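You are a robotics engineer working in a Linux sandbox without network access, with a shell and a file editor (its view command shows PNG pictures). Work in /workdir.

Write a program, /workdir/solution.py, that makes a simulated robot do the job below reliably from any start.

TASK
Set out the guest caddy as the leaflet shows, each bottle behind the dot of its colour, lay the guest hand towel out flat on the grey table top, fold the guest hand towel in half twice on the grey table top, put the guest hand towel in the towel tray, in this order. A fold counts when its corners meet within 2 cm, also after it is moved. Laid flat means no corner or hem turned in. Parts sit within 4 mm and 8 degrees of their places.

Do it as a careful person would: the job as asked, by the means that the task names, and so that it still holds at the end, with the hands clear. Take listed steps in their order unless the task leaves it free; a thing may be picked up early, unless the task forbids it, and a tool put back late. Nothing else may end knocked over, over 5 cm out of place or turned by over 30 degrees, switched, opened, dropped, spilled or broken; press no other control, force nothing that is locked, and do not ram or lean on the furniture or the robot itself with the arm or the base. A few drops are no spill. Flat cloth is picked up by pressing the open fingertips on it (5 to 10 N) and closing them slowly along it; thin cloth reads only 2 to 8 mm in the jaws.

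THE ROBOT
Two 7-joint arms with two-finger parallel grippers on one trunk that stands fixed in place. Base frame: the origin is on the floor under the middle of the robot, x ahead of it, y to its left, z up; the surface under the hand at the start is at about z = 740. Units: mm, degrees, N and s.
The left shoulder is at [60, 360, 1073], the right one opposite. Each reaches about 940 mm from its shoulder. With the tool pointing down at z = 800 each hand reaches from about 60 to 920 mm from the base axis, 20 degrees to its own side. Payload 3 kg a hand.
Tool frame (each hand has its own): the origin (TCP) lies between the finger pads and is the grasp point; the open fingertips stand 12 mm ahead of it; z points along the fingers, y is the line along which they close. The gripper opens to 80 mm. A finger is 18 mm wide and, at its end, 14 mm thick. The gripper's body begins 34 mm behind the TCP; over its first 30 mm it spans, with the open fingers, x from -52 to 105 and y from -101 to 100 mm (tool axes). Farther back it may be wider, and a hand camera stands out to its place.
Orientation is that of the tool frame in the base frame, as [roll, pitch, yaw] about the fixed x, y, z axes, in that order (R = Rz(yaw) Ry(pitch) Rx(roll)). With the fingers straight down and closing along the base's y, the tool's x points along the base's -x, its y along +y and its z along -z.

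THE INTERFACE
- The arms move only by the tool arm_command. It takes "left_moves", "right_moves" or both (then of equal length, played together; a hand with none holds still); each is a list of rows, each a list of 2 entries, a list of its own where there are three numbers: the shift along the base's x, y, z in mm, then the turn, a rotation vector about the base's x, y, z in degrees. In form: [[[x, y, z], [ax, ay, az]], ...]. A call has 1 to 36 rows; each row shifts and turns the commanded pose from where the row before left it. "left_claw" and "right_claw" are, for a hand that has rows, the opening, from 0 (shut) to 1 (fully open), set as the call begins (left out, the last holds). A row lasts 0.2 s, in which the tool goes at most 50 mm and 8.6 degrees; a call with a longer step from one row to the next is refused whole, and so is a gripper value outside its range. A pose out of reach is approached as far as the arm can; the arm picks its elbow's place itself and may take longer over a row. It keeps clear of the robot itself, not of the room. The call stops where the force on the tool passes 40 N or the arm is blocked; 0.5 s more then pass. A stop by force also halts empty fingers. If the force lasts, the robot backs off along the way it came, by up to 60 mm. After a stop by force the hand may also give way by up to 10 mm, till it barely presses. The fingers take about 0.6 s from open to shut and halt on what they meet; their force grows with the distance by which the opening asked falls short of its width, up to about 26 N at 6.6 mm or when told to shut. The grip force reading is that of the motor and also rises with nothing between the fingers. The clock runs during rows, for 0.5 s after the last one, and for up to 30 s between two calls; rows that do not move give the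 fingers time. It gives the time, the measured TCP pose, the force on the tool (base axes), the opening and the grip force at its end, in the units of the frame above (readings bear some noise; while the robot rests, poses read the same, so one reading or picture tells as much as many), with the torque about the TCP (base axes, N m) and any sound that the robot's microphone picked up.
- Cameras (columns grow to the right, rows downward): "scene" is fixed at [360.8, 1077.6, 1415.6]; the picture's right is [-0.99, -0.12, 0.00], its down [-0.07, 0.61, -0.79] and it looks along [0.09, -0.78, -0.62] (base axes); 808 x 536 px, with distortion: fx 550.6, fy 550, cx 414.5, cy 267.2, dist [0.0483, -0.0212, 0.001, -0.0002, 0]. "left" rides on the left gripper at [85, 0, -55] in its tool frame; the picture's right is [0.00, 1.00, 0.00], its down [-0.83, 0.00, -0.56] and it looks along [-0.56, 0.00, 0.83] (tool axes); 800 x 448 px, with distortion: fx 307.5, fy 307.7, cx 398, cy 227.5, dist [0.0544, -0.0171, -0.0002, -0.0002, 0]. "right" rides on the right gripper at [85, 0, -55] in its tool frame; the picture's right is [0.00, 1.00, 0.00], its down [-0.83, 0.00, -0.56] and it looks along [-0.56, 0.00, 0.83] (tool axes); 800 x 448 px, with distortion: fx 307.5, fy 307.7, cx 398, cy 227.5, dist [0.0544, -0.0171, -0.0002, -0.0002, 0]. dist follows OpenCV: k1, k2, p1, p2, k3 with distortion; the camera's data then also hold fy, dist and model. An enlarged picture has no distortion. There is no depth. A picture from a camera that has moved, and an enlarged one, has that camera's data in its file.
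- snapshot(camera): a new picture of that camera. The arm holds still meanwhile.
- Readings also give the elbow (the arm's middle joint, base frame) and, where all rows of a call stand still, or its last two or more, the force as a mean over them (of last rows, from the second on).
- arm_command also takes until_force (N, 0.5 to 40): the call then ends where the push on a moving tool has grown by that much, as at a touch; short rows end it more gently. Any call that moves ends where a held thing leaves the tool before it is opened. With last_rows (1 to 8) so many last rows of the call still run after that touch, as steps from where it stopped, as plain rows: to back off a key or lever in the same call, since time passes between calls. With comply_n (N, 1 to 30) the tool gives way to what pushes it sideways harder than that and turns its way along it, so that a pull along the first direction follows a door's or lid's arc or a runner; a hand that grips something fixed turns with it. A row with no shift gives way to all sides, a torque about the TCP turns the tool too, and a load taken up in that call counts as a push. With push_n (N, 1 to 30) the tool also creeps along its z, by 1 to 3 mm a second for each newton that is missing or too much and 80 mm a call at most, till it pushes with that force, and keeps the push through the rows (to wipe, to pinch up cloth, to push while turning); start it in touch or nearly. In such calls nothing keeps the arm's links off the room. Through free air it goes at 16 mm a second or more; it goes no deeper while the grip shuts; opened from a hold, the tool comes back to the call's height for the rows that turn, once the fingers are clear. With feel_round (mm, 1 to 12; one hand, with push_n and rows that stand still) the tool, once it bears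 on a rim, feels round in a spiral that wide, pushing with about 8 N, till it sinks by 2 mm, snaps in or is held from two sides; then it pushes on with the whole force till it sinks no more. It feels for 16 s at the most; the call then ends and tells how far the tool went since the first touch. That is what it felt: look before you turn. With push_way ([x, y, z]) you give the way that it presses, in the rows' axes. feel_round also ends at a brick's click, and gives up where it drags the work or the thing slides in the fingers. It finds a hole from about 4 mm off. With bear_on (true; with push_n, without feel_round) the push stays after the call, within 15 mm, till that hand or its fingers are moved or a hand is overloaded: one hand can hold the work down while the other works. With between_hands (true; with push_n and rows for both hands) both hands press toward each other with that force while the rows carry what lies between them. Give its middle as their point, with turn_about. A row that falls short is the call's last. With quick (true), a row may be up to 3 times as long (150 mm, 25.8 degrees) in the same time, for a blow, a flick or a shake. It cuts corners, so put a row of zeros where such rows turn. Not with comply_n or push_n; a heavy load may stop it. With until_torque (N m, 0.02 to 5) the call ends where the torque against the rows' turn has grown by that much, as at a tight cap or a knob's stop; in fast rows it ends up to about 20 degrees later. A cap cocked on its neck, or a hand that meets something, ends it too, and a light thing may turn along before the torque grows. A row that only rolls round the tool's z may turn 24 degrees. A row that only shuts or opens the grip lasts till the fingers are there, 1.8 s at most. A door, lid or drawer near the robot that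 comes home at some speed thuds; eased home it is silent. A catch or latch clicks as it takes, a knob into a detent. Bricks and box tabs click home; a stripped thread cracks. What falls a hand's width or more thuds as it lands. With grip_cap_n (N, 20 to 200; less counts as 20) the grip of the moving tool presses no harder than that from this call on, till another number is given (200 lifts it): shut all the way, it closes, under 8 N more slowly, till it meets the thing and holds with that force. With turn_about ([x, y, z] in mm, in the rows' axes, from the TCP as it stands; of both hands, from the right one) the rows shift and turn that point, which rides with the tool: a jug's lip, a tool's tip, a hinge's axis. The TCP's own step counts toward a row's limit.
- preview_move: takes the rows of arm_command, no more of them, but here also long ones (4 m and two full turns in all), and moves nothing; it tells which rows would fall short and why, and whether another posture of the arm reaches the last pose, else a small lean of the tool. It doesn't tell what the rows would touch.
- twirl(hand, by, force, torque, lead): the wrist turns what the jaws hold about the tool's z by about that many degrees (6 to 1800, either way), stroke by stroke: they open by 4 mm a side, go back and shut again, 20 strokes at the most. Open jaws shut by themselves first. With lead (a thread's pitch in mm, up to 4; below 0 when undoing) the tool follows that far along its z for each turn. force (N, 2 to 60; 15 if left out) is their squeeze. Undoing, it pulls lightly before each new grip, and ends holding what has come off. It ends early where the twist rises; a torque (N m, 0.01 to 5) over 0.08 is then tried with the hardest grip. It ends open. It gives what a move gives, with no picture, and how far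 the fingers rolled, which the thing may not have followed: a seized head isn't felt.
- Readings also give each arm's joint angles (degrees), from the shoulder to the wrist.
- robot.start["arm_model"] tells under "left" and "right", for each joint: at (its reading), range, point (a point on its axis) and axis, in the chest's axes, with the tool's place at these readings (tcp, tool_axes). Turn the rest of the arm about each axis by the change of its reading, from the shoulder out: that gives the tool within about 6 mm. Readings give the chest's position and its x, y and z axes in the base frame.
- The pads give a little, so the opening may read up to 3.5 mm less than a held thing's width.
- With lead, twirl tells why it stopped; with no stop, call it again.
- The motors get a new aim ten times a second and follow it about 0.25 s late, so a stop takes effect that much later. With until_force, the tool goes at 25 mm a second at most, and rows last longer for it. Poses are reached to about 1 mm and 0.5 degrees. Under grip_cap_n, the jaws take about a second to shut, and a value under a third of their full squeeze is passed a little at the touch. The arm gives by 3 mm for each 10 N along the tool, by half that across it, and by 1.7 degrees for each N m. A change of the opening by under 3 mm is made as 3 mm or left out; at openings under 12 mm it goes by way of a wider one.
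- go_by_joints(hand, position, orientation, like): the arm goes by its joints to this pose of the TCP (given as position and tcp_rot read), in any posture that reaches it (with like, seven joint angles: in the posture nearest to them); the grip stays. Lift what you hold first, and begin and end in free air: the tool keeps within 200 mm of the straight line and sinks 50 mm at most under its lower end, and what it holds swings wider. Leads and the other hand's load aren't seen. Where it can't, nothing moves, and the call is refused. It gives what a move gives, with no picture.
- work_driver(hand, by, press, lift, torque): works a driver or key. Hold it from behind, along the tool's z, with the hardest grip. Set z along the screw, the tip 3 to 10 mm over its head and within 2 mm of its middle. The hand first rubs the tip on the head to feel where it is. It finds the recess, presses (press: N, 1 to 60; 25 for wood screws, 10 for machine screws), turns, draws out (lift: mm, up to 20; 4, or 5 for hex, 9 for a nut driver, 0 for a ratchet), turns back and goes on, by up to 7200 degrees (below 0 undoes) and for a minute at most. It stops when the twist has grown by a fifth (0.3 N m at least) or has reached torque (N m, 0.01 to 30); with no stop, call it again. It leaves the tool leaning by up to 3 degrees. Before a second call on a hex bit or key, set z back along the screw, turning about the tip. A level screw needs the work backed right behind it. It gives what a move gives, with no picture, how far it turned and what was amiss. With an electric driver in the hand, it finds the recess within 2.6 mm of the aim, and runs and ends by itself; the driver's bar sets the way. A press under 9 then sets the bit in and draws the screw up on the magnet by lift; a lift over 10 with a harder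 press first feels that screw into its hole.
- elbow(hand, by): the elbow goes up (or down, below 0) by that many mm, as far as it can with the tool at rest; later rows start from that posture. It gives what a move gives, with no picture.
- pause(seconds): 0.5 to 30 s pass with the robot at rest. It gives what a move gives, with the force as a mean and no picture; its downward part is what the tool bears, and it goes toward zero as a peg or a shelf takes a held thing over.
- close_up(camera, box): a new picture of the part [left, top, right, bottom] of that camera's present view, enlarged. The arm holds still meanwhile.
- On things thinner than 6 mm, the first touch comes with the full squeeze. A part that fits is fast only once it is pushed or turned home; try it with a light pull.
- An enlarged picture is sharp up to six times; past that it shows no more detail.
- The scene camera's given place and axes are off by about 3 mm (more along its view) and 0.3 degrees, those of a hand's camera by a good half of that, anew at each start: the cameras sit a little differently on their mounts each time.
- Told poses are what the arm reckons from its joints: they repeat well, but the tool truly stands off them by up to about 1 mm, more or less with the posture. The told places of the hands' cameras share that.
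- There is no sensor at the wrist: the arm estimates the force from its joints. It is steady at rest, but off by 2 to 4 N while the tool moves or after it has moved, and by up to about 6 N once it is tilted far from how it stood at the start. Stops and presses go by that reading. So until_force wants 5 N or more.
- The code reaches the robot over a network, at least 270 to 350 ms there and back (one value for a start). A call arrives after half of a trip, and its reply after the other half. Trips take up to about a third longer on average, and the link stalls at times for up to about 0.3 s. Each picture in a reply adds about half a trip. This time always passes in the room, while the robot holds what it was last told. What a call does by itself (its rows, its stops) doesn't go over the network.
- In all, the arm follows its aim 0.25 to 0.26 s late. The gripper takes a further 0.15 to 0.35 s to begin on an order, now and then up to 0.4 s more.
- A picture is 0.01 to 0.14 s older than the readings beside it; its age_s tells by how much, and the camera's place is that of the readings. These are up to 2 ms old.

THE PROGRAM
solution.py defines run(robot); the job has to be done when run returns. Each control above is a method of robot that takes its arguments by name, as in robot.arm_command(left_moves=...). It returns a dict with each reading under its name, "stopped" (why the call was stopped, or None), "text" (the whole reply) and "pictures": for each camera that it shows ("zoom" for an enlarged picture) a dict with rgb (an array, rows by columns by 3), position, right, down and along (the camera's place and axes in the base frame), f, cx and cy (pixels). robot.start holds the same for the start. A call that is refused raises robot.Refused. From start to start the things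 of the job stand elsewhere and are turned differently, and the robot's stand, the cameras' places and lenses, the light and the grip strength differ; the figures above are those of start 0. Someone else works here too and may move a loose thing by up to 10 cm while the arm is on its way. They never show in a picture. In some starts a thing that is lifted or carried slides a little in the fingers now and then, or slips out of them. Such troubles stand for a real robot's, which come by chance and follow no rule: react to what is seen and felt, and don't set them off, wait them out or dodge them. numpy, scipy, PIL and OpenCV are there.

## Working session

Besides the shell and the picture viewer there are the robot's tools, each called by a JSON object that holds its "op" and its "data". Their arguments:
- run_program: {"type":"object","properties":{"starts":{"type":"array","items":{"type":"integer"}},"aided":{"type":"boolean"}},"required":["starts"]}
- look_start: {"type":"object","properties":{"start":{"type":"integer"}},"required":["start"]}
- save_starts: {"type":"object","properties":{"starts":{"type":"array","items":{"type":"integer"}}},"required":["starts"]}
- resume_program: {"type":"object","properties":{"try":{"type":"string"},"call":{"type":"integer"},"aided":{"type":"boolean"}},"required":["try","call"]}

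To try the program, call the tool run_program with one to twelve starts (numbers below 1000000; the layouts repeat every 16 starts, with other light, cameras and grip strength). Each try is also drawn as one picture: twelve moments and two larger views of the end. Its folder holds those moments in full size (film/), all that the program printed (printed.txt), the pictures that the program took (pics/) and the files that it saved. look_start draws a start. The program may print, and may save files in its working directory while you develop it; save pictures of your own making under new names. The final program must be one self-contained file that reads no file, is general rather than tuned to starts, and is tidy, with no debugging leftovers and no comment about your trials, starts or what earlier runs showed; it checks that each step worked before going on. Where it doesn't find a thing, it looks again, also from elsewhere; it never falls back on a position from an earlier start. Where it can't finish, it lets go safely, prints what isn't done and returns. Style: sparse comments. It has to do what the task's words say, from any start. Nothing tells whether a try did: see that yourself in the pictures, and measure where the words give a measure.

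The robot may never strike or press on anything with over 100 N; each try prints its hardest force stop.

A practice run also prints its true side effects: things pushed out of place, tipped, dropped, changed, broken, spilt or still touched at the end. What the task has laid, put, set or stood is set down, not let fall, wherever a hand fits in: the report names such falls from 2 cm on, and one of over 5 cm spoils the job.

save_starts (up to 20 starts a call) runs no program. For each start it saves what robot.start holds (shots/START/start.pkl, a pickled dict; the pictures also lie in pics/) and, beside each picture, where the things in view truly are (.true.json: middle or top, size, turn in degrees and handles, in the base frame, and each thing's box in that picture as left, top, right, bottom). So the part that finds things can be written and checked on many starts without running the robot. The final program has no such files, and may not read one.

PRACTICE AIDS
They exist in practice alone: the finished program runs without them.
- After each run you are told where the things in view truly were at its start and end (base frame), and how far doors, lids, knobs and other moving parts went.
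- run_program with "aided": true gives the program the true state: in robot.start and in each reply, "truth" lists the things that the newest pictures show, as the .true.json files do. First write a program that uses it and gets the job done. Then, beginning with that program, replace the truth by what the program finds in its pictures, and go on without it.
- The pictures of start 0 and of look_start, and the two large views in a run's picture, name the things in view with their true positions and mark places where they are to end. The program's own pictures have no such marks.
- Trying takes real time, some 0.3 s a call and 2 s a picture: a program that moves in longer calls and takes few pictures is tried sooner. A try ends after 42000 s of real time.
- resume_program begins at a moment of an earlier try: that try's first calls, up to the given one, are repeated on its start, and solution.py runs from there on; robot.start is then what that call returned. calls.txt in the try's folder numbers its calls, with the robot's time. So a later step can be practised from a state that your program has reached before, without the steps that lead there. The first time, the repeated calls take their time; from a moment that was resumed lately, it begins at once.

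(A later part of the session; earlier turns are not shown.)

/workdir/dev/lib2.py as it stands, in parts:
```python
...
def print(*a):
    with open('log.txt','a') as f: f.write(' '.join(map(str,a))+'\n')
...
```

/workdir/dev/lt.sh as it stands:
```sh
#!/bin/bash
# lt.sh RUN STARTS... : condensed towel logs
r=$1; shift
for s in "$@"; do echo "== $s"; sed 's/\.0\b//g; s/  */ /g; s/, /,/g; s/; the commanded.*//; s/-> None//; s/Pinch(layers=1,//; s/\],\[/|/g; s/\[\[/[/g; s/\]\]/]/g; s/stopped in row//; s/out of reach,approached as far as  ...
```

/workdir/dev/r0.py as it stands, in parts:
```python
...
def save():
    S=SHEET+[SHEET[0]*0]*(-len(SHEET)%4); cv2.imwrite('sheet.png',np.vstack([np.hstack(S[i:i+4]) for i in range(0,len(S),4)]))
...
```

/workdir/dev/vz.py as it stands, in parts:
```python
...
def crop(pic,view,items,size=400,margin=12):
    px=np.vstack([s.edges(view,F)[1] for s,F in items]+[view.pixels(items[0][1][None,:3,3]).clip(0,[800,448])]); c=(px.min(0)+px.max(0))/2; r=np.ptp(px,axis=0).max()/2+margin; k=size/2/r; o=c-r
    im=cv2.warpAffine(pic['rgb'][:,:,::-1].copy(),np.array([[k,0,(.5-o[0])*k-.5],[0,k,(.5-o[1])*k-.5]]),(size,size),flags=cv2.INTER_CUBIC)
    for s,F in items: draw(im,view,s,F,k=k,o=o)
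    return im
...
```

```bash
cd /workdir; X='hems\|sight\|choose\|draw_taut' W=230 dev/lt.sh 027 31 18 26 28 30 16
```

```text
== 31
11 34 look a0.29 [177,183,199,239] [577,-32,743|651,31,743|640,127,743|397,107,745] 0.28 810
21 60.5 pinch -> True L1 d34 c1 gap[4.6,4.9] [([7.4,5.3],3),([4.5,2.1],3)] pitch[24,0] at[622,120|415,104] 
 STOP 23 69.5  14 (left hand): the force on the tool changed by as much as was asked
 STOP 26 81.2  30 (right hand): the force on the tool passed its limit at 49 N (the readings are from after the stop)
28 85.9 put_down -> False 
32 100.5 look a0.98 [404,296,415,291] [771,-158,743|767,136,743|355,114,743|369,-162,745] 0.98 763
aside 16 wipe 1
 STOP 38 113.2  5 (right hand): the force on the tool changed by as much as was asked
40 117.2 pinch -> False L1 d34 c1 gap[None,None] [None,None] pitch[0,0] at[368,104|382,-152] 
40 117.2 fold  
 STOP 49 140.8  5 (right hand): the force on the tool changed by as much as was asked
51 145.2 pinch -> False L1 d38 c1 gap[None,None] [None,None] pitch[0,0] at[370,104|385,-152] 
51 145.2 fold  
 STOP 60 167  5 (right hand): the force on the tool changed by as much as was asked
62 171.1 pinch -> False L1 d42 c1 gap[None,None] [None,None] pitch[0,0] at[372,104|387,-153] 
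62 171.1 fold  
186.5 ERR1 None [-412,-22,0] [-400,-7,3] [395,293,410,289] -1
71 186.5 lost [771,-158,743|767,136,743|355,114,743|371,-165,746] 0.98 763
== 18
11 29.8 look a0.31 [244,192,190,200] [572,-74,743|634,3,743|595,107,743|361,25,748] 0.31 814
20 51.5 pinch -> True L1 d34 c1 gap[4.8,3.8] [([4.1,1.8],3),([7,4.7],4)] pitch[0,24] at[572,96|373,23] 
 STOP 22 60.1  14 (right hand): the force on the tool changed by as much as was asked
31 90.7 look a0.98 [414,296,404,295] [801,-55,743|775,242,743|374,226,743|386,-61,751] 0.99 751
aside 16 wipe 1
43 113 pinch -> True L1 d34 c1 gap[4.6,3.6] [([4.2,1.8],3),([3.9,1.3],5)] pitch[0,0] at[387,217|399,-53] 
54 gauge l 2 ([-1,9|3,14]) truth low..top [1,-3,3|1,12,13]
55 gauge r 2 ([7,-17|5,2]) truth low..top [-8,0,3|7,-21,8]
55 129.7 fold -> 20.17 
140.1 ERR1 20 [0,15,10] [14,21,5] [208,312,208,301] 1
wipe 0
58 140.1 fold  
60 142 fold  
62 143.8 fold  
147.7 ERR2 None ([0,0,3|-296,7,3|-21,14,8|-311,7,13],311) [202,299,200,291] ([-3,-3],0)
66 147.7 lost [568,-56,743|572,240,743|572,255,753|582,-35,748] 0.52 760
== 26
9 23.9 look a0.29 False [592,-81,743|677,-26,743|666,76,743|423,66,747] 0.29 811
18 44.9 pinch -> True L1 d34 c1 gap[4.6,5.1] [([3.9,1.6],7),([7.2,5.1],2)] pitch[0,24] at[644,72|437,61] 
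 STOP 20 53.1  13 (right hand): the force on the tool changed by as much as was asked
30 81.9 look a0.99 [411,295,409,292] [836,-105,743|828,189,743|421,187,751|427,-97,743] 1 753
aside 12 wipe 1
41 103.8 pinch -> True L1 d34 c1 gap[4.6,4.6] [([4.1,1.6],6),([4,1.6],4)] pitch[0,0] at[433,175|439,-86] 
52 gauge l 2 ([-3,10|1,9]) truth low..top [-1,-3,3|2,8,12]
53 gauge r 2 ([-5,-14|1,0]) truth low..top [-2,-1,3|-5,-16,21]
53 120.4 fold -> 14.82 
129.6 ERR1 15 [3,11,9] [-3,15,18] [209,304,206,299] 1
wipe 0
67 151.4 pinch -> True L2 d40 c0.3 gap[6.5,10.8] [([8.8,3.1],8),([10.5,5],4)] pitch[12,24] at[563,-82|391,-81] 
81 gauge l 4 ([-33,-11|-1,-2]) truth low..top [-12,-9,3|-2,-6,7|-4,-1,12|-24,-11,27]
81 179.1 fold -> 33.94 
185.6 ERR2 34 ([0,0,3|3,11,7|8,9,12|-1,-12,27],23) [205,155,206,147] ([-44,20],-90)
92 202.9 pinch -> True L4 d64 c-0.5 gap[18.1] [([15.2,2.1],10)] pitch[0] at[553,130] 
100 221.6 TRIAL 72 64 True ([0,0,3|1,9,8|15,6,7|15,-18,23],31) mid [2,-3] 2 [209,154,216,147]
109 238.5 pinch -> True L4 d64 c-0.5 gap[19.2] [([15.3,2.1],9)] pitch[0] at[559,173] 
117 257.9 TRIAL 30 64 True ([0,0,3|-3,7,8|14,0,6|13,-29,18],40) mid [0,12] -17 [206,156,213,147]
126 274.9 pinch -> True L4 d64 c-0.5 gap[19.4] [([15.3,2.2],11)] pitch[0] at[565,165] 
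134 294 TRIAL 30 64 True ([0,0,3|-3,5,10|12,-3,8|11,-33,17],41) mid [-1,10] -14 [205,156,209,145]
143 311.7 pinch -> True L4 d64 c-0.5 gap[18.6] [([15.4,2.2],8)] pitch[0] at[561,166] 
151 330.1 TRIAL 30 64 True ([0,0,3|-1,3,9|17,-10,6|14,-42,15],47) mid [1,10] -12 [209,159,210,144]
160 348.1 pinch -> True L4 d54 c-0.5 gap[14.3] [([15.3,2.4],8)] pitch[0] at[565,151] 
168 366.6 TRIAL 50 54 True ([0,0,3|67,172,3|85,156,3|80,123,9],184) mid [-6,-4] -6 [215,142,204,147]
177 383.4 pinch -> True L4 d54 c-0.5 gap[14.3] [([15.5,2.4],9)] pitch[0] at[560,147] 
184 400.7 TRIAL 50 54 tray True None mid [-10,3] False False
== 28
11 34.5 look a0.31 [189,194,197,241] [556,87,743|619,161,743|591,258,743|350,191,750] 0.31 811
21 61.7 pinch -> True L1 d34 c1 gap[4.7,5.8] [([6.9,4.8],5),([4.5,2.3],3)] pitch[24,0] at[574,246|367,190] 
 STOP 23 70.6  15 (left hand): the force on the tool changed by as much as was asked
34 100.6 look a0.98 [413,298,406,291] [762,15,743|758,312,743|356,306,743|351,20,743] 0.99 750
aside 12 wipe 0
45 123.3 pinch -> True L1 d34 c1 gap[4.7,5] [([4.7,2.3],5),([5.4,3],2)] pitch[6,-6] at[368,294|364,31] 
56 gauge l 2 ([0,8|2,7]) truth low..top [-1,-4,3|1,9,13]
57 gauge r 2 ([8,-13|8,5]) truth low..top [2,2,3|7,-15,18]
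57 140 fold -> 19.50 
150.5 ERR1 20 [2,13,10] [5,17,15] [205,307,209,302] 1
wipe 0
 PREVIEW 61 right hand would fall short: row 8,9,10 (row 8: the arm would meet the other arm; short by 119 mm and 3 degrees; another posture of the arm reaches the last pose)
74 180.5 pinch -> True L2 d40 c0.3 gap[6.5,5] [([10.2,4.4],5),([10.4,4.5],3)] pitch[18,18] at[603,36|439,37] 
87 gauge l 4 ([-7,-15|-2,5]) truth low..top [-14,-8,3|-1,-5,7|0,6,9|-3,-15,25]
87 202.9 fold -> 22.09 
209.1 ERR2 22 ([0,0,3|3,13,7|14,14,9|-7,11,25],22) [204,152,212,143] ([-1,-4],0)
98 226 pinch -> True L4 d54 c-0.5 gap[13] [([15.4,2.3],5)] pitch[0] at[594,299] 
105 245 TRIAL 30 54 True ([0,0,3|25,9,3|34,8,3|15,0,21],35) mid [-5,8] -8 [206,152,206,147]
114 263.6 pinch -> True L4 d64 c-0.5 gap[16.2] [([15.1,2],7)] pitch[0] at[587,266] 
122 281.9 TRIAL 50 64 True ([0,0,3|31,5,3|40,-1,3|23,-9,20],40) mid [4,7] -4 [211,148,205,151]
 STOP 129 297.9  3 (left hand): the held thing left the tool
131 300.7 pinch -> True L4 d64 c-0.5 gap[15.5] [([15.4,2.2],7)] pitch[0] at[597,267] 
138 318.4 TRIAL 50 64 True ([0,0,3|31,7,3|51,-3,3|32,-13,18],51) mid [4,3] -1 [210,148,211,152]
147 337.5 pinch -> True L4 d64 c-0.5 gap[14.8] [([16.1,3.2],9)] pitch[0] at[597,291] 
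154 355.1 TRIAL 30 64 True ([0,0,3|9,12,7|27,3,10|7,-8,21],27) mid [5,5] -4 [208,149,209,151]
163 373 pinch -> True L4 d64 c-0.5 gap[17.3] [([15.2,2.4],7)] pitch[0] at[600,286] 
171 391.8 TRIAL 30 64 True ([0,0,3|11,7,8|28,-6,8|6,-16,23],28) mid [0,8] -6 [209,150,204,149]
180 410.3 pinch -> True L4 d54 c-0.5 gap[17.3] [([15.6,2.7],8)] pitch[0] at[599,268] 
187 427.8 TRIAL 50 54 tray True ([0,0,9|6,13,16|16,2,19|-13,-7,30],31) mid [-1,8] -5 [213,150,209,151]
== 30
11 31.9 look a0.30 [185,180,194,229] [448,145,743|541,188,743|555,268,743|309,320,748] 0.3 806
 STOP 15 41.4  19 (left hand): the force on the tool changed by as much as was asked
17 48.1 pleat -> True [7.2] [412,226,770,0,0,-1] 
20 55.7 drag -> True 
22 58.3 look a0.34 [189,225,213,242] [561,73,743|651,114,743|578,286,743|374,219,751] 0.34 804
31 81.3 pinch -> True L1 d34 c1 gap[3,4.2] [([11,8.6],9),([7.3,4.8],5)] pitch[24,24] at[573,230|387,214] 
 STOP 34 92.6  16 (right hand): the held thing left the tool
43 124.4 put_down -> False 
45 128.3 look a0.63 False [654,427,743|737,252,743|615,245,763|386,130,760] 0.62 780
55 151.9 pinch -> True L1 d34 c1 gap[4.6,3.8] [([7.6,4.9],14),([5.6,3.1],6)] pitch[0,0] at[652,406|402,130] 
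68 197.4 look a0.98 [418,292,405,289] [769,363,743|788,74,744|372,52,747|366,337,747] 0.98 753
aside 16 wipe 0
79 220.1 pinch -> True L1 d34 c1 gap[4.6,3] [([4.1,1.8],7),([4.5,1.9],3)] pitch[0,0] at[380,324|385,60] 
90 gauge l 2 ([-6,15|2,14]) truth low..top [0,-1,3|-5,12,15]
91 gauge r 2 ([-26,-16|-9,-2]) truth low..top [-13,-6,4|-31,-16,9]
91 237.8 fold -> 30.02 
248.9 ERR1 30 [-4,13,12] [-18,10,5] [181,304,204,295] 1
94 248.9 lost [539,388,743|520,99,744|502,109,749|535,401,755] 0.49 773
== 16
11 27.3 look a0.29 [186,179,192,232] [486,194,743|562,260,743|552,345,743|307,329,744] 0.29 809
 STOP 15 36.2  19 (left hand): the force on the tool changed by as much as was asked
17 42.4 pleat -> True [7.8] [438,274,763,0,0,0] 
21 54.8 drag -> True 
23 57.3 look a0.36 False [596,95,743|664,169,743|639,262,743|381,186,753] 0.35 809
34 82 pinch -> True L1 d34 c1 gap[4.7,4.7] [([6.5,4.1],4),([4.5,1.9],6)] pitch[18,0] at[623,252|406,199] 
 STOP 36 89.7  10 (right hand): the force on the tool changed by as much as was asked
44 115.3 look a0.98 [412,298,407,296] [784,132,743|766,429,743|364,418,743|370,129,743] 0.99 751
aside 12 wipe 1
55 137.2 pinch -> True L1 d34 c1 gap[4.7,4.7] [([4.8,2.4],4),([5,2.6],4)] pitch[6,-6] at[376,407|381,140] 
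66 gauge l 2 ([-4,5|3,5]) truth low..top [-2,-1,3|-1,5,16]
67 gauge r 2 ([-1,-12|3,-3]) truth low..top [3,-5,3|4,-16,20]
67 154.1 fold -> 11.86 
165.1 ERR1 12 [1,6,13] [0,11,17] [209,300,208,299] 1
wipe 1
82 191.4 pinch -> True L2 d48 c0.3 gap[14.4,13.3] [([9.5,3.4],4),([11.2,5.2],6)] pitch[12,24] at[562,142|398,131] 
 SHORT 91 203.4 right hand  row 4 (row 4: the arm is stretched; short by 12 mm and 0 degrees)
96 gauge l 4 ([-18,-7|-2,4]) truth low..top [-12,0,3|-6,3,9|3,-5,14|-13,-6,28]
96 216.1 fold -> 19.24 
222.2 ERR2 19 ([0,0,3|4,6,9|-4,15,14|-6,-1,28],16) [204,156,206,143] ([-2,-3],0)
 STOP 105 236.3  3 (left hand): the held thing left the tool
107 239.1 pinch -> True L4 d54 c-0.5 gap[15.2] [([16.7,3.9],11)] pitch[0] at[532,396] 
114 256.3 TRIAL 30 54 True ([0,0,3|0,12,8|-5,13,17|-6,-4,25],17) mid [-3,11] -10 [202,154,205,144]
 STOP 121 271.3  3 (left hand): the held thing left the tool
123 274.6 pinch -> True L4 d54 c-0.5 gap[20.3] [([16.3,3.8],7)] pitch[0] at[542,390] 
130 292 TRIAL 30 54 True ([0,0,3|1,8,9|-1,9,19|-2,-13,25],22) mid [-4,11] -13 [205,154,203,145]
139 308.7 pinch -> True L4 d64 c-0.5 gap[21.8] [([15.8,2.7],6)] pitch[0] at[538,386] 
147 327.8 TRIAL 30 64 True ([0,0,3|6,7,9|3,5,18|3,-18,23],24) mid [0,10] -14 [206,152,205,145]
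156 344.2 pinch -> True L4 d54 c-0.5 gap[16] [([15.4,2.3],6)] pitch[0] at[543,361] 
163 361.9 TRIAL 50 54 True ([0,0,3|3,8,9|1,8,17|-2,-16,25],25) mid [4,3] -5 [205,154,206,144]
172 378.6 pinch -> True L4 d64 c-0.5 gap[15.6] [([15.2,2.4],9)] pitch[0] at[539,370] 
180 397.7 TRIAL 50 64 True ([0,0,3|5,8,9|-2,10,17|-3,-15,22],24) mid [-4,6] -7 [206,153,208,145]
189 414.1 pinch -> True L4 d64 c-0.5 gap[18.7] [([15.3,2.1],9)] pitch[0] at[533,371] 
197 433.3 TRIAL 50 64 tray True ([0,0,9|4,12,15|-2,14,23|-4,-12,30],26) mid [-3,2] -7 [209,158,210,148]
```

```bash
cd /workdir; for s in 16 28 25 19; do ls runs/027_start$s/pics/*.png | tail -1; done; python - <<'E'
from PIL import Image
import glob
ims=[]
for s in (16,28,25,19):
    f=sorted(glob.glob(f'/workdir/runs/027_start{s}/pics/*.png'))[-1]
    ims.append(Image.open(f).convert('RGB').crop((200,60,600,340)).resize((800,560),Image.LANCZOS))
W=Image.new('RGB',(1600,1120))
for i,m in enumerate(ims): W.paste(m,(800*(i%2),560*(i//2)))
W.save('/workdir/dev/a.png')
E
cat src/f_outline.py
```

```text
runs/027_start16/pics/236_left.png
runs/027_start28/pics/227_left.png
runs/027_start25/pics/279_left.png
runs/027_start19/pics/224_left.png


# ---------------------------------------------------------------- the towel's outline

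WIDTH, LENGTH, LAYER = 297.0, 411.0, 6.0
Corner = namedtuple("Corner", "at inward angle doubt step")


def line_through(points):
    """The middle, direction and scatter of points along a line."""
    middle = points.mean(0)
    _, spread, axis = np.linalg.svd(points - middle, full_matrices=False)
    return middle, axis[0] * np.sign(axis[0] @ (points[-1] - points[0]) + 1e-9), spread[1] / math.sqrt(len(points))


def crossing(a, u, b, v):
    return a + u * ((b - a) @ left_of(v)) / (u @ left_of(v) + 1e-9)


class Outline:
    """The rim of the towel on the table, anticlockwise in steps of 2 mm, where it lies so many layers deep."""

    def __init__(self, view, layers=1):
        self.points, self.seen, self.area, self.corners = np.zeros((0, 2)), np.zeros(0, bool), 0.0, []
        mask = cv2.morphologyEx(np.uint8(view.mask("purple")) & view.open, cv2.MORPH_CLOSE, np.ones((3, 3)))
        bulk = cv2.morphologyEx(mask, cv2.MORPH_OPEN, np.ones((15, 15)))
        _, pieces = cv2.connectedComponents(mask)
        spots = view.onto(np.argwhere(bulk[::4, ::4])[:, ::-1] * 4, TABLE) if bulk[::4, ::4].any() else np.zeros((0, 2))
        near = pieces[::4, ::4][bulk[::4, ::4] > 0][(np.abs(spots - (560, 50)) < (440, 700)).all(1)]
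        if len(near) < 40:
            return
        large = cv2.resize(np.float32(pieces == np.bincount(near).argmax()), None, fx=3, fy=3)
        rims = cv2.findContours(np.uint8(large > 0.5), cv2.RETR_EXTERNAL, cv2.CHAIN_APPROX_NONE)[0]
        pixels = (max(rims, key=len)[:, 0] - 1) / 3
        high, low = view.onto(pixels, TABLE + LAYER * layers), view.onto(pixels, TABLE + 1)
        sense = np.sign(cv2.contourArea(np.float32(high), True))
        inward = sense * left_of(np.roll(high, -12, 0) - np.roll(high, 12, 0))
        points = np.where(((view.eye[:2] - high) * inward).sum(1, keepdims=True) < 0, low, high)[::int(sense)]
        points = np.mean([np.roll(points, k, 0) for k in range(-3, 4)], 0)
        run = np.cumsum(norm(points - np.roll(points, 1, 0), axis=1))
        at = np.arange(0, run[-1], 2.0)
        self.points = np.column_stack([np.interp(at, run, c) for c in points.T])
        seen = cv2.erode(view.open, np.ones((7, 7)))[view.index(pixels)][::int(sense)]
        self.seen = np.interp(at, run, seen) > 0.99
        self.area = cv2.contourArea(np.float32(self.points)) / (WIDTH * LENGTH)
        self.find_corners()

    def find_corners(self):
        """A corner of the towel is square and sharp, between straight hems; a fold seldom is all that."""
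        points = self.points
        before, after = unit(points - np.roll(points, 10, 0)), unit(np.roll(points, -10, 0) - points)
        bend = np.degrees(np.arctan2((left_of(before) * after).sum(1), (before * after).sum(1)))
        for i in np.flatnonzero((bend > 45) & (bend >= np.max([np.roll(bend, k) for k in range(-10, 11)], 0))):
            arms = [points.take(i + np.arange(*span), 0, mode="wrap") for span in ((-17, -2), (3, 18))]
            if self.seen.take(i + np.arange(-9, 10), mode="wrap").all():
                (a, u, first), (b, v, second) = map(line_through, arms)
                angle, tip = 180 - wrap(heading(v) - heading(u), 90), crossing(a, u, b, v)
                blunt = norm(points.take(i + np.arange(-4, 5), 0, mode="wrap") - tip, axis=1).min()
                doubt = abs(angle - 88) / 15 + blunt / 3 + (first + second) / 1.5
                self.corners.append(Corner(tip if blunt < 6 else points[i], unit(v - u), angle, doubt, i))

    def plain_spot(self, step):
        middle, along, _ = line_through(self.points.take(step + np.arange(-12, 13), 0, mode="wrap"))
        return Corner(middle, left_of(along), 180.0, 3.5, step % len(self.points))

    def hems(self):
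        """(doubt, first end, second end) for stretches of the rim that may be a short hem, likeliest first."""
        pairs, found = list(itertools.permutations(self.corners, 2)), []
        for corner in self.corners:
            pairs += [(corner, self.plain_spot(corner.step + 140)), (self.plain_spot(corner.step - 140), corner)]
        for a, b in pairs:
            chord, rim = norm(a.at - b.at), 2 * ((b.step - a.step) % len(self.points))
            if 190 < chord < 420:
                misfit = min(abs(rim - WIDTH), abs(rim - LENGTH) + 30) / 20 + (rim - chord) / 40
                found.append((a.doubt + b.doubt + misfit, a, b))
        return sorted(found, key=lambda hem: hem[0])

    @property
    def middle(self):
        return (self.points.min(0) + self.points.max(0)) / 2

    def inside(self, xy):
        return cv2.pointPolygonTest(np.float32(self.points), tuple(xy), True)

    def square_corner(self, xy, yaw, within):
        """Where the outermost layers near xy end, for a corner that points toward yaw; None if it isn't in view."""
        near = np.flatnonzero(norm(self.points - xy, axis=1) < within)
        if not len(near):
            return None
        tip = near[np.argmax(self.points[near] @ way(yaw))]
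        steps = tip + np.arange(-14, 15)
        rim, normals = self.points.take(steps, 0, mode="wrap"), way(yaw + vec(-45, 45))
        corner = (rim @ normals.T).max(0) @ normals
        good = self.seen.take(steps[7:-7], mode="wrap").all() and norm(corner - self.points[tip]) < 19
        return corner if good else None

    def quad(self):
        """The corners at the far right, far left, near left and near right; None if it has no four."""
        yaws = wrap(cv2.minAreaRect(np.float32(self.points))[2], 0, 90) + vec(-45, 45, 135, 225)
        corners = [self.square_corner(self.middle, yaw, LENGTH) for yaw in yaws]
        return None if any(corner is None for corner in corners) else np.array(corners)

    def is_rectangle(self, depth, width, slack):
        quad = self.quad()
        if quad is None:
            return False
        lengths = norm(quad - np.roll(quad, 1, 0), axis=1)
        filled = self.area * WIDTH * LENGTH / cv2.contourArea(np.float32(quad))
        return np.abs(lengths - [depth, width] * 2).max() < slack and abs(filled - 1) < 0.07


def top_corner(view, near, normals, layers):
    """The corner of the uppermost layer: going outward along either normal, it ends at the first dark line."""
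    steps, ends = np.arange(-70.0, 36.0), vec(-25, -25)
    for k in (0, 1, 0, 1):
        beside = ends[1 - k] - np.arange(7, 24, 2)
        spots = near + steps[:, None, None] * normals[k] + beside[:, None] * normals[1 - k]
        pixels = np.float32(view.pixels(at_height(spots, TABLE + LAYER * layers)))
        profile = np.log(cv2.remap(np.float32(view.image[..., 0]), pixels, None, cv2.INTER_LINEAR).clip(0.02))
        dark = np.flatnonzero(np.median(profile[:-4] - profile[4:], 1) > 0.14)
        if not len(dark):
            return None
        ends[k] = steps[dark[0] + 3]
    return near + ends @ normals
```

View /workdir/dev/a.png

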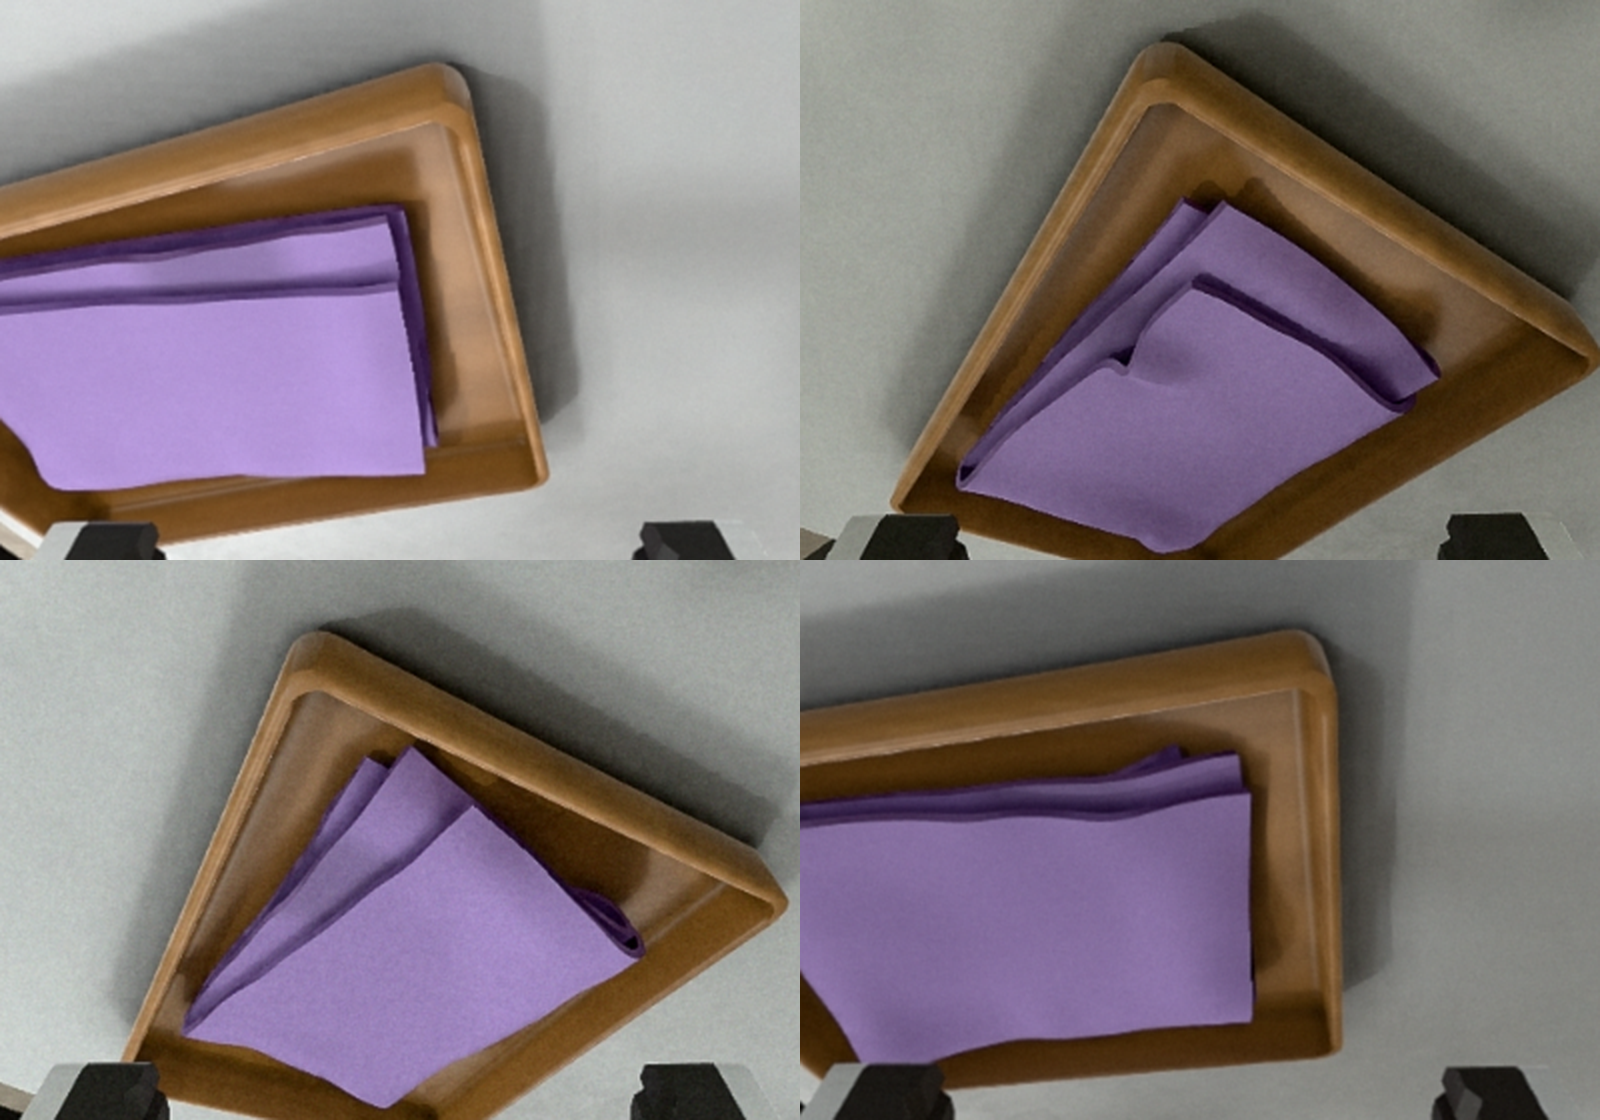

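```bash
cd /workdir; sed -n 1,12p runs/027_start19/calls.txt | cut -c1-150; python - <<'E'
from PIL import Image,ImageDraw
import glob,re
G={19:85,23:87,25:136,27:82,26:81,28:87,16:96}
ims=[]
for s,n in G.items():
    lines=open(f'/workdir/runs/027_start{s}/calls.txt').read().splitlines()
    snaps=[l for l in lines if 'snapshot' in l]
    k=[i for i,l in enumerate(snaps) if int(re.match(r'\s*(\d+)',l).group(1))<=n][-1]
    fs=[f for f in sorted(glob.glob(f'/workdir/runs/027_start{s}/pics/*.png')) if not f.split('/')[-1].startswith('000')]
    print(s,len(snaps),len(fs),fs[k])
    m=Image.open(fs[k]).convert('RGB').crop((240,130,560,400)).resize((480,405),Image.LANCZOS); ImageDraw.Draw(m).text((5,5),str(s),fill='red'); ims.append(m)
W=Image.new('RGB',(1920,810))
for i,m in enumerate(ims): W.paste(m,(480*(i%4),405*(i//4)))
W.save('/workdir/dev/a.png')
E
```

```text
1 6.2 s arm_command
2 8.7 s go_by_joints
3 10.7 s arm_command
4 11.0 s snapshot
5 13.0 s arm_command
6 13.3 s snapshot
7 17.9 s snapshot
8 27.4 s arm_command
9 30.0 s go_by_joints
10 34.5 s arm_command
11 34.8 s snapshot
12 35.5 s preview_move
19 29 29 /workdir/runs/027_start19/pics/109_left.png
23 27 27 /workdir/runs/027_start23/pics/111_left.png
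25 34 34 /workdir/runs/027_start25/pics/166_left.png
27 29 29 /workdir/runs/027_start27/pics/105_right.png
26 29 29 /workdir/runs/027_start26/pics/104_left.png
28 30 30 /workdir/runs/027_start28/pics/112_left.png
16 30 30 /workdir/runs/027_start16/pics/120_left.png
```

View /workdir/dev/a.png

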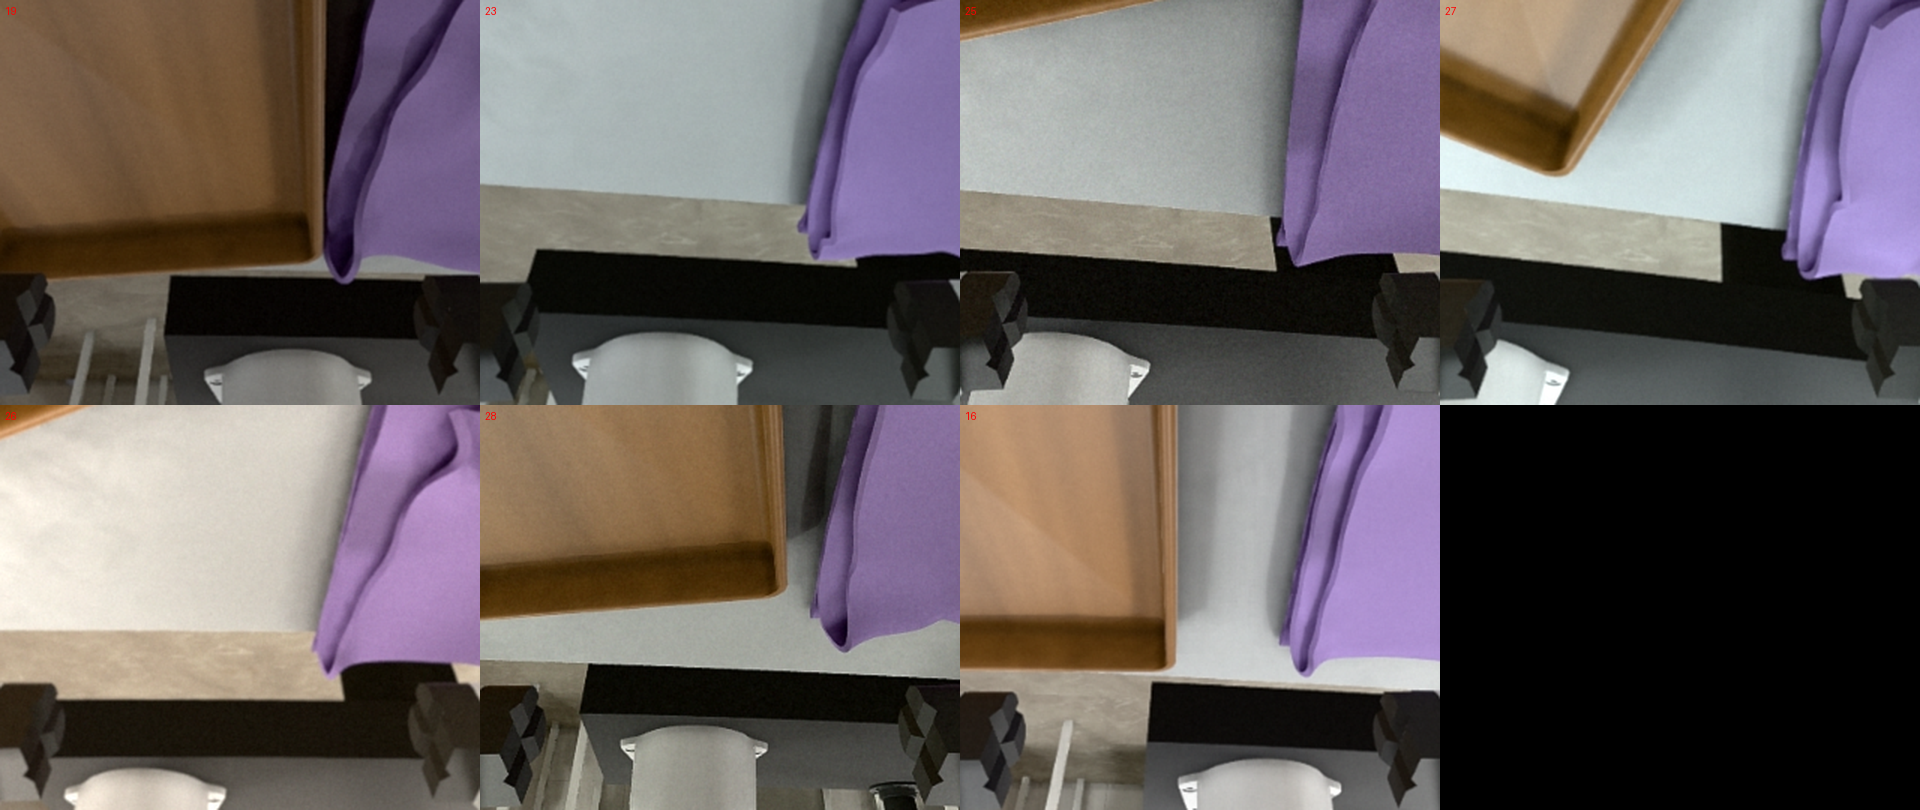

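```bash
cd /workdir; python - <<'E'
from PIL import Image,ImageDraw
import glob,re
G={19:85,23:87,25:136,27:82,26:81,28:87,16:96}
ims=[]
for s,n in G.items():
    lines=open(f'/workdir/runs/027_start{s}/calls.txt').read().splitlines()
    snaps=[l for l in lines if 'snapshot' in l]
    k=[i for i,l in enumerate(snaps) if int(re.match(r'\s*(\d+)',l).group(1))<=n][-1]
    fs=[f for f in sorted(glob.glob(f'/workdir/runs/027_start{s}/pics/*.png')) if not f.split('/')[-1].startswith('000')]
    m=Image.open(fs[k]).convert('RGB').crop((440,0,800,330)).resize((480,440),Image.LANCZOS); ImageDraw.Draw(m).text((5,5),str(s),fill='red'); ims.append(m)
W=Image.new('RGB',(1920,880))
for i,m in enumerate(ims): W.paste(m,(480*(i%4),440*(i//4)))
W.save('/workdir/dev/a.png')
E
```

```text
(no output)
```

View /workdir/dev/a.png

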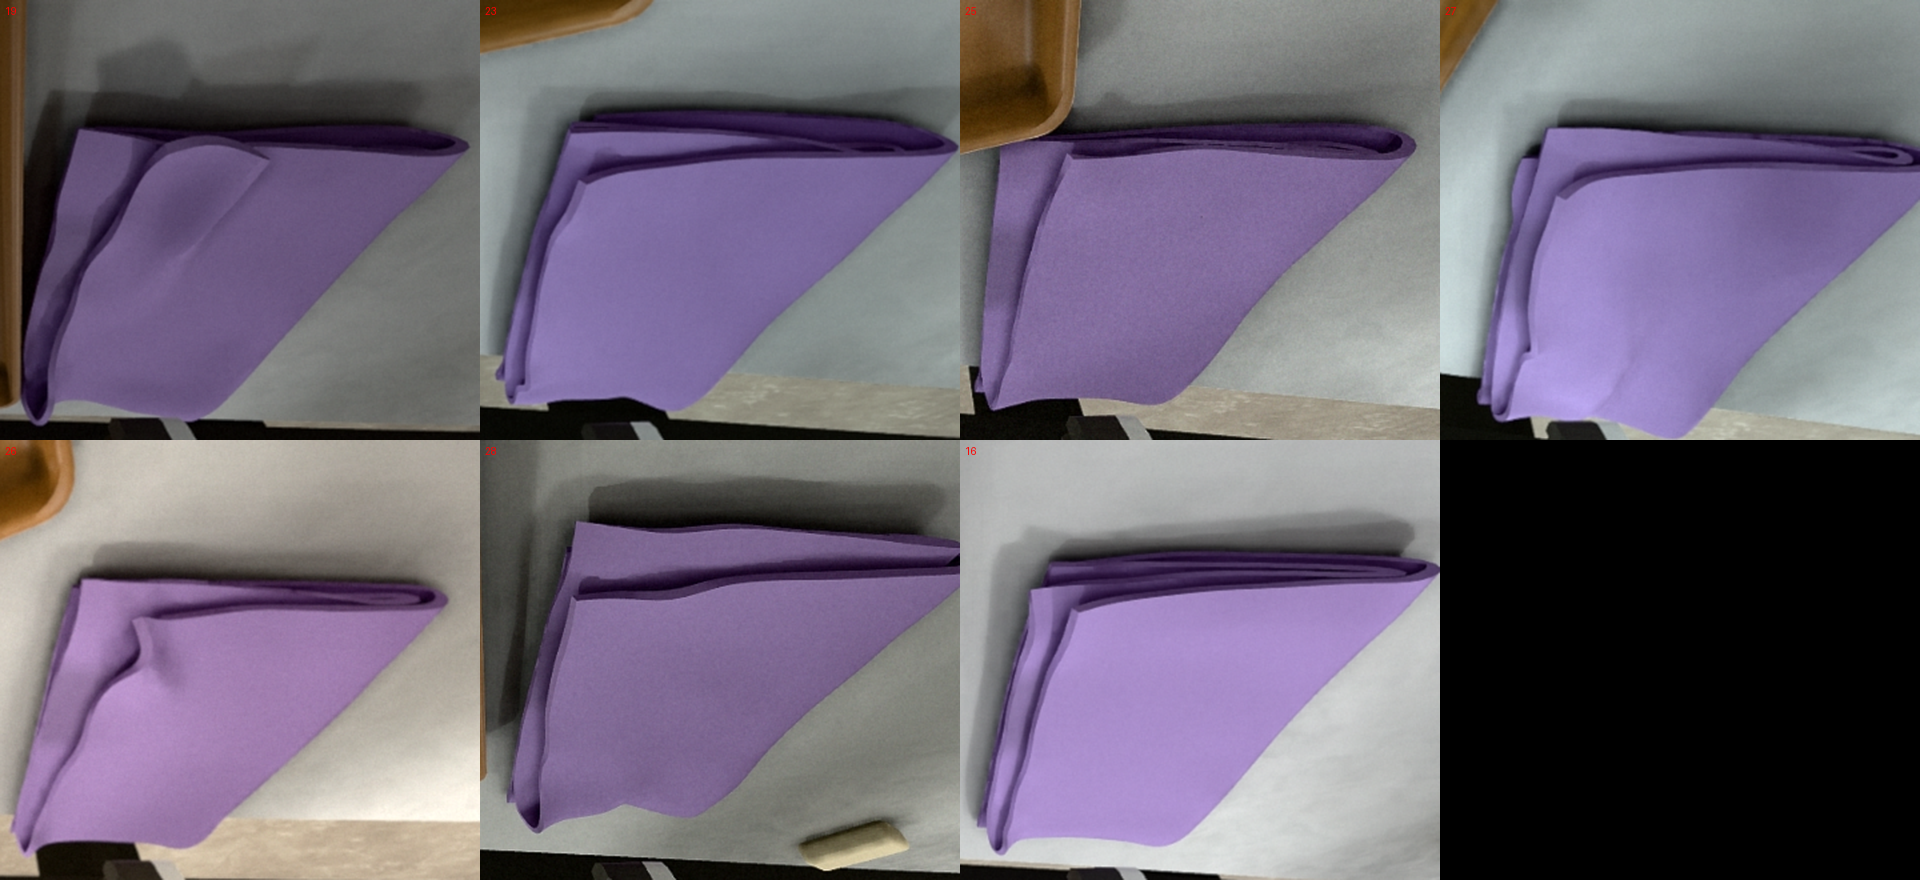

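```bash
cd /workdir; cat src/d_bench.py; sed -n '/^def strain/,/^class Arms/p' src/a_base.py; for s in 17 18 22; do grep -h "choose\|sight\|PREVIEW" runs/027_start$s/log.txt | cut -c1-200; done; sed -n 44,54p runs/027_start22/calls.txt; sed -n 56,64p runs/027_start18/calls.txt
```

```text
# ---------------------------------------------------------------- the table

PARKED = {hand: vec(330, 680 * SIDE[hand], 1080, 10 * SIDE[hand], 0, 0) for hand in HANDS}
UPRIGHT_ARM = [-50, -10, 0, 135, 0, 55, -40]


def yaws(limit, step):
    return [turn(z=angle) for angle in range(-limit, limit + 1, step)]


class Bench:
    """What is known of the table and of the things on it."""

    def __init__(self, robot):
        self.arms = Arms(robot)
        self.eyes = Eyes(self.arms)
        self.parts = make_parts()
        self.caddy = self.leaflet = self.tray = self.edge = None
        self.rest = []
        self.cloth = np.zeros((0, 2))

    def headroom(self):
        """The height at which an empty hand passes over all parts."""
        return max([TABLE + 92] + [part.block(part.frame).top for part in self.parts if part.frame is not None]) + 60

    def park(self, hand):
        pose = self.arms.pose(hand)
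        if norm((pose - PARKED[hand])[:3]) > 30:
            aside = eased({hand: moved(pose, (0, 150 * SIDE[hand]))})[hand]
            if norm((pose - self.arms.pose(OTHER[hand]))[:2]) < 240 and not crowding(aside, 80, self.blocks()):
                self.arms.move(hand, aside)
            if self.arms.travel(hand, PARKED[hand], 980, gap=80) and abs(self.arms.now[hand + "_joint angles"][2]) > 18:
                self.arms.by_joints(hand, PARKED[hand], like=UPRIGHT_ARM)

    def look_at(self, xy, distance=450, hand=None):
        hand = hand or HANDS[int(xy[1] < 60)]
        poses = [looking(vec(xy, TABLE), distance, yaw, slant)
                 for slant in (4, 16, 30, -8, -20) for yaw in (0, azimuth(hand, xy))]
        self.park(OTHER[hand])
        self.arms.travel(hand, min(poses, key=lambda pose: strain(hand, pose)), 980, gap=80)
        return self.eyes.look(hand)

    def bodies(self, but=None):
        return [body for part in self.parts if part is not but and part.frame is not None for body in part.bodies()]

    def spot_caddy(self, view, hidden=()):
        view, best = view.without(self.bodies() + list(hidden)), (0, 0, None)
        if self.caddy is not None:
            frame, score = fit(CADDY, self.caddy, [view], on_table(7, 2.5))
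            best = score, 1, frame
        if best[0] < 0.5:
            spots = lattice((250, 850), (-900, 300), step=8)
            found = search(CADDY, [view], spots, TABLE, yaws(40, 5), on_table(10, 4), least=0.15)
            best = max([best] + found, key=lambda f: f[0])
        if best[0] < 0.42:
            return False
        for part in self.parts:
            if part.home:
                part.frame = best[2] @ np.linalg.inv(self.caddy) @ part.frame
        self.caddy = best[2]
        return True

    def spot_leaflet(self, views):
        spots = self.caddy[:2, 3] + lattice((80, 260), (-240, 240), step=7)
        found = search(LEAFLET, views, spots, TABLE, yaws(16, 2), on_table(10, 2), least=0.15)
        if found and found[0][0] > 0.3:
            self.leaflet = found[0][2]

    def spot_edge(self, view):
        y = view.eye[1]
        found = search(TABLE_EDGE, [view], lattice((120, self.caddy[0, 3] - 70), (y, y), step=4), TABLE, [np.eye(3)],
                       [slide((1, 0, 0), 6), pivot((0, 0, 1), 2)], least=0.4, tries=1)
        if found and found[0][0] > 0.4:
            self.edge = found[0][2][0, 3]
        return self.edge is not None

    def spot_tray(self, views):
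        if self.tray is not None:
            frame, score = fit(TRAY, self.tray, views, on_table(7, 3))
            if score > 0.3 and sum(TRAY.matches(view, frame) for view in views) > 0.5:
                self.tray = frame
                return True
        found = search(TRAY, views, lattice((250, 850), (-150, 900), step=14), TABLE, yaws(90, 10), on_table(14, 6), 0.5)
        if found and found[0][0] > 0.22:
            self.tray = found[0][2]
            return True
        return False

    def spot_cloth(self, view):
        mask = cv2.morphologyEx(np.uint8(view.mask("purple")) & view.open, cv2.MORPH_OPEN, np.ones((15, 15)))
        points = view.onto(np.argwhere(mask[::4, ::4])[:, ::-1] * 4, TABLE + 12) if mask.any() else np.zeros((0, 2))
        self.cloth = np.unique((points / 20).round(), axis=0) * 20

    def get_bearings(self):
        views = itertools.chain(self.eyes.first.values(), (self.look_at(vec(520, y)) for y in (-300, -600, 0, 300)))
        if not any(self.spot_caddy(view) for view in views):
            raise GiveUp("the caddy isn't found")
        views = (self.look_at(self.caddy[:2, 3] - (back, -150)) for back in (220, 320, 420))
        if not any(self.spot_edge(view) for view in itertools.chain(self.eyes.first.values(), views)):
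            raise GiveUp("the table's edge isn't found")
        views = [*self.eyes.first.values(), self.look_at(self.caddy[:2, 3] - (100, 0))]
        self.spot_caddy(views[-1])
        self.spot_leaflet(views)
        self.spot_tray([self.eyes.first["left"], self.eyes.look("left")])
        return views[-1]

    def fixtures(self):
        """Blocks for the things that are to stay where they are."""
        yaw = heading(self.caddy[:, 0])
        blocks = [Block(carry(self.caddy, (x, y, 0)), TABLE + top, half, yaw) for x, y, top, half in (
            (0, 0, CADDY_FLOOR, (67, 125)), (32, 0, CADDY_PLATE, (35, 125)), (*DISH_SEAT, 14, (30, 47)))]
        front = self.caddy @ upright((95, 0), 0) if self.leaflet is None else self.leaflet
        blocks += [Block(carry(front, (97 + 12 * k, 0, 0)), TABLE + min(265, 24 * (k + 1) / LEAFLET_LEAN),
                         (97 - 12 * k, 340 if self.leaflet is None else 210), heading(front[:, 0])) for k in range(6)]
        if self.tray is not None:
            blocks.append(Block(self.tray[:3, 3], TABLE + 35, (131, 96), heading(self.tray[:, 0]), 14))
        return blocks + self.rest

    def blocks(self, but=None):
        return self.fixtures() + [p.block(p.frame) for p in self.parts if p is not but and p.frame is not None]


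def strain(hand, pose):
    """0 for an easy pose, more toward the arm's limits, infinite beyond them."""
    length = stretch(hand, pose)
    twist = abs(pose[3] - azimuth(hand, pose) + 45 * SIDE[hand])
    if not 222 < length < 686 or twist > 155:
        return math.inf
    return 0.5 * max(0, 270 - length, length - 640) + 0.3 * max(0, twist - 110)


# ---------------------------------------------------------------- obstacles

class Block:
    """An upright prism on the table: a rectangle, grown by a radius."""

    def __init__(self, middle, top, half=(0, 0), yaw=0.0, radius=0.0):
        self.middle, self.top, self.half, self.radius = vec(middle[:2]), top, vec(half), radius
        self.axes = turn(z=yaw)[:2, :2]

    def beside(self, xy):
        q = np.abs((xy - self.middle) @ self.axes) - self.half
        return norm(np.maximum(q, 0), axis=-1) + np.minimum(q.max(-1), 0) - self.radius

    def distance(self, points, far=40.0):
        points = points[points[:, 2] < self.top + far]
        if not len(points):
            return far
        side, above = self.beside(points[:, :2]), points[:, 2] - self.top
        outside = np.hypot(np.maximum(side, 0), np.maximum(above, 0))
        return (outside + np.minimum(np.maximum(side, above), 0)).min()


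class Heap(Block):
    """Discs round these spots."""

    def __init__(self, spots, top, radius):
        super().__init__((0, 0), top, radius=radius)
        self.spots = cKDTree(spots)

    def beside(self, xy):
        return self.spots.query(xy)[0] - self.radius


def lattice(*spans, step=14.0):
    lines = [np.linspace(a, b, math.ceil(abs(b - a) / step) + 1) for a, b in spans]
    return np.stack(np.meshgrid(*lines, indexing="ij"), -1).reshape(-1, len(spans))


PALM = np.vstack([
    lattice((-20, 20), (-101, 101), (-34, -34)),
    lattice((-24, 24), (-101, 101), (-60, -60), step=24),
    lattice((-32, 32), (-101, 101), (-95, -95), step=32),
    lattice((-52, -28), (-35, 35), (-85, -45), step=24),
    lattice((45, 106), (-21, 21), (-80, -40), step=21),
    *[at_height(r * way(np.arange(0, 360, 30)), z) for r, z in ((50, -105), (55, -150), (62, -200), (62, -250))],
])


def fingers(gap):
    one = np.vstack([lattice((-9, 9), (gap / 2, gap / 2 + thick), (z, z), step=9)
                     for z, thick in ((12, 14), (-5, 15), (-18, 21), (-30, 26))])
    return np.vstack([one, one * (1, -1, 1)])


def crowding(pose, gap, blocks, gripped=(), room=12.0):
    """0 where the hand has room, more as it nears things, infinite where it would touch."""
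    frame = frame_of(pose)
    palm, tips = carry(frame, PALM), carry(frame, fingers(gap))
    if palm[:, 2].min() < TABLE + 4 or tips[:, 2].min() < TABLE + 0.5:
        return math.inf
    whole = np.vstack([palm, tips])
    gaps = np.array([b.distance(whole) for b in blocks] + [b.distance(palm) + 6 for b in gripped] + [room])
    return math.inf if gaps.min() < 0.5 else float(np.sum(np.maximum(room - gaps, 0) ** 2) * 40 / room ** 2)


# ---------------------------------------------------------------- arms

class Arms:
5 9.1 choose_site -> None  [502.3  68.1] [702.3  28.1] 1 edge 474 cpu4
7 13.6 choose_site -> None  [371.3  84.6] [611.3  84.6] 1 edge 335 cpu5
49  sight 25 [[0, -1], [0, 1]] jaw [[[9, -1, 14]], [[-3, 0, -10]]] [4.4, 3.6]
7 12.9 choose_site -> None  [421.3  29.8] [621.3  29.8] 1 edge 387 cpu6
50  sight 25 [[2, -13], [0, 0]] jaw [[[10, 1, -8]], [[7, 0, -2]]] [3.1, 4.2]
44 111.5 s arm_command
45 115.8 s arm_command
46 116.2 s snapshot
47 116.8 s snapshot
48 119.8 s arm_command
49 120.2 s snapshot
50 120.8 s snapshot
51 122.7 s arm_command
52 124.0 s arm_command
53 126.3 s arm_command
54 131.2 s arm_command
56 136.1 s arm_command
57 140.1 s arm_command
58 140.4 s snapshot
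59 142.0 s arm_command
60 142.4 s snapshot
61 143.8 s arm_command
62 144.1 s snapshot
63 145.5 s arm_command
64 145.9 s snapshot
```

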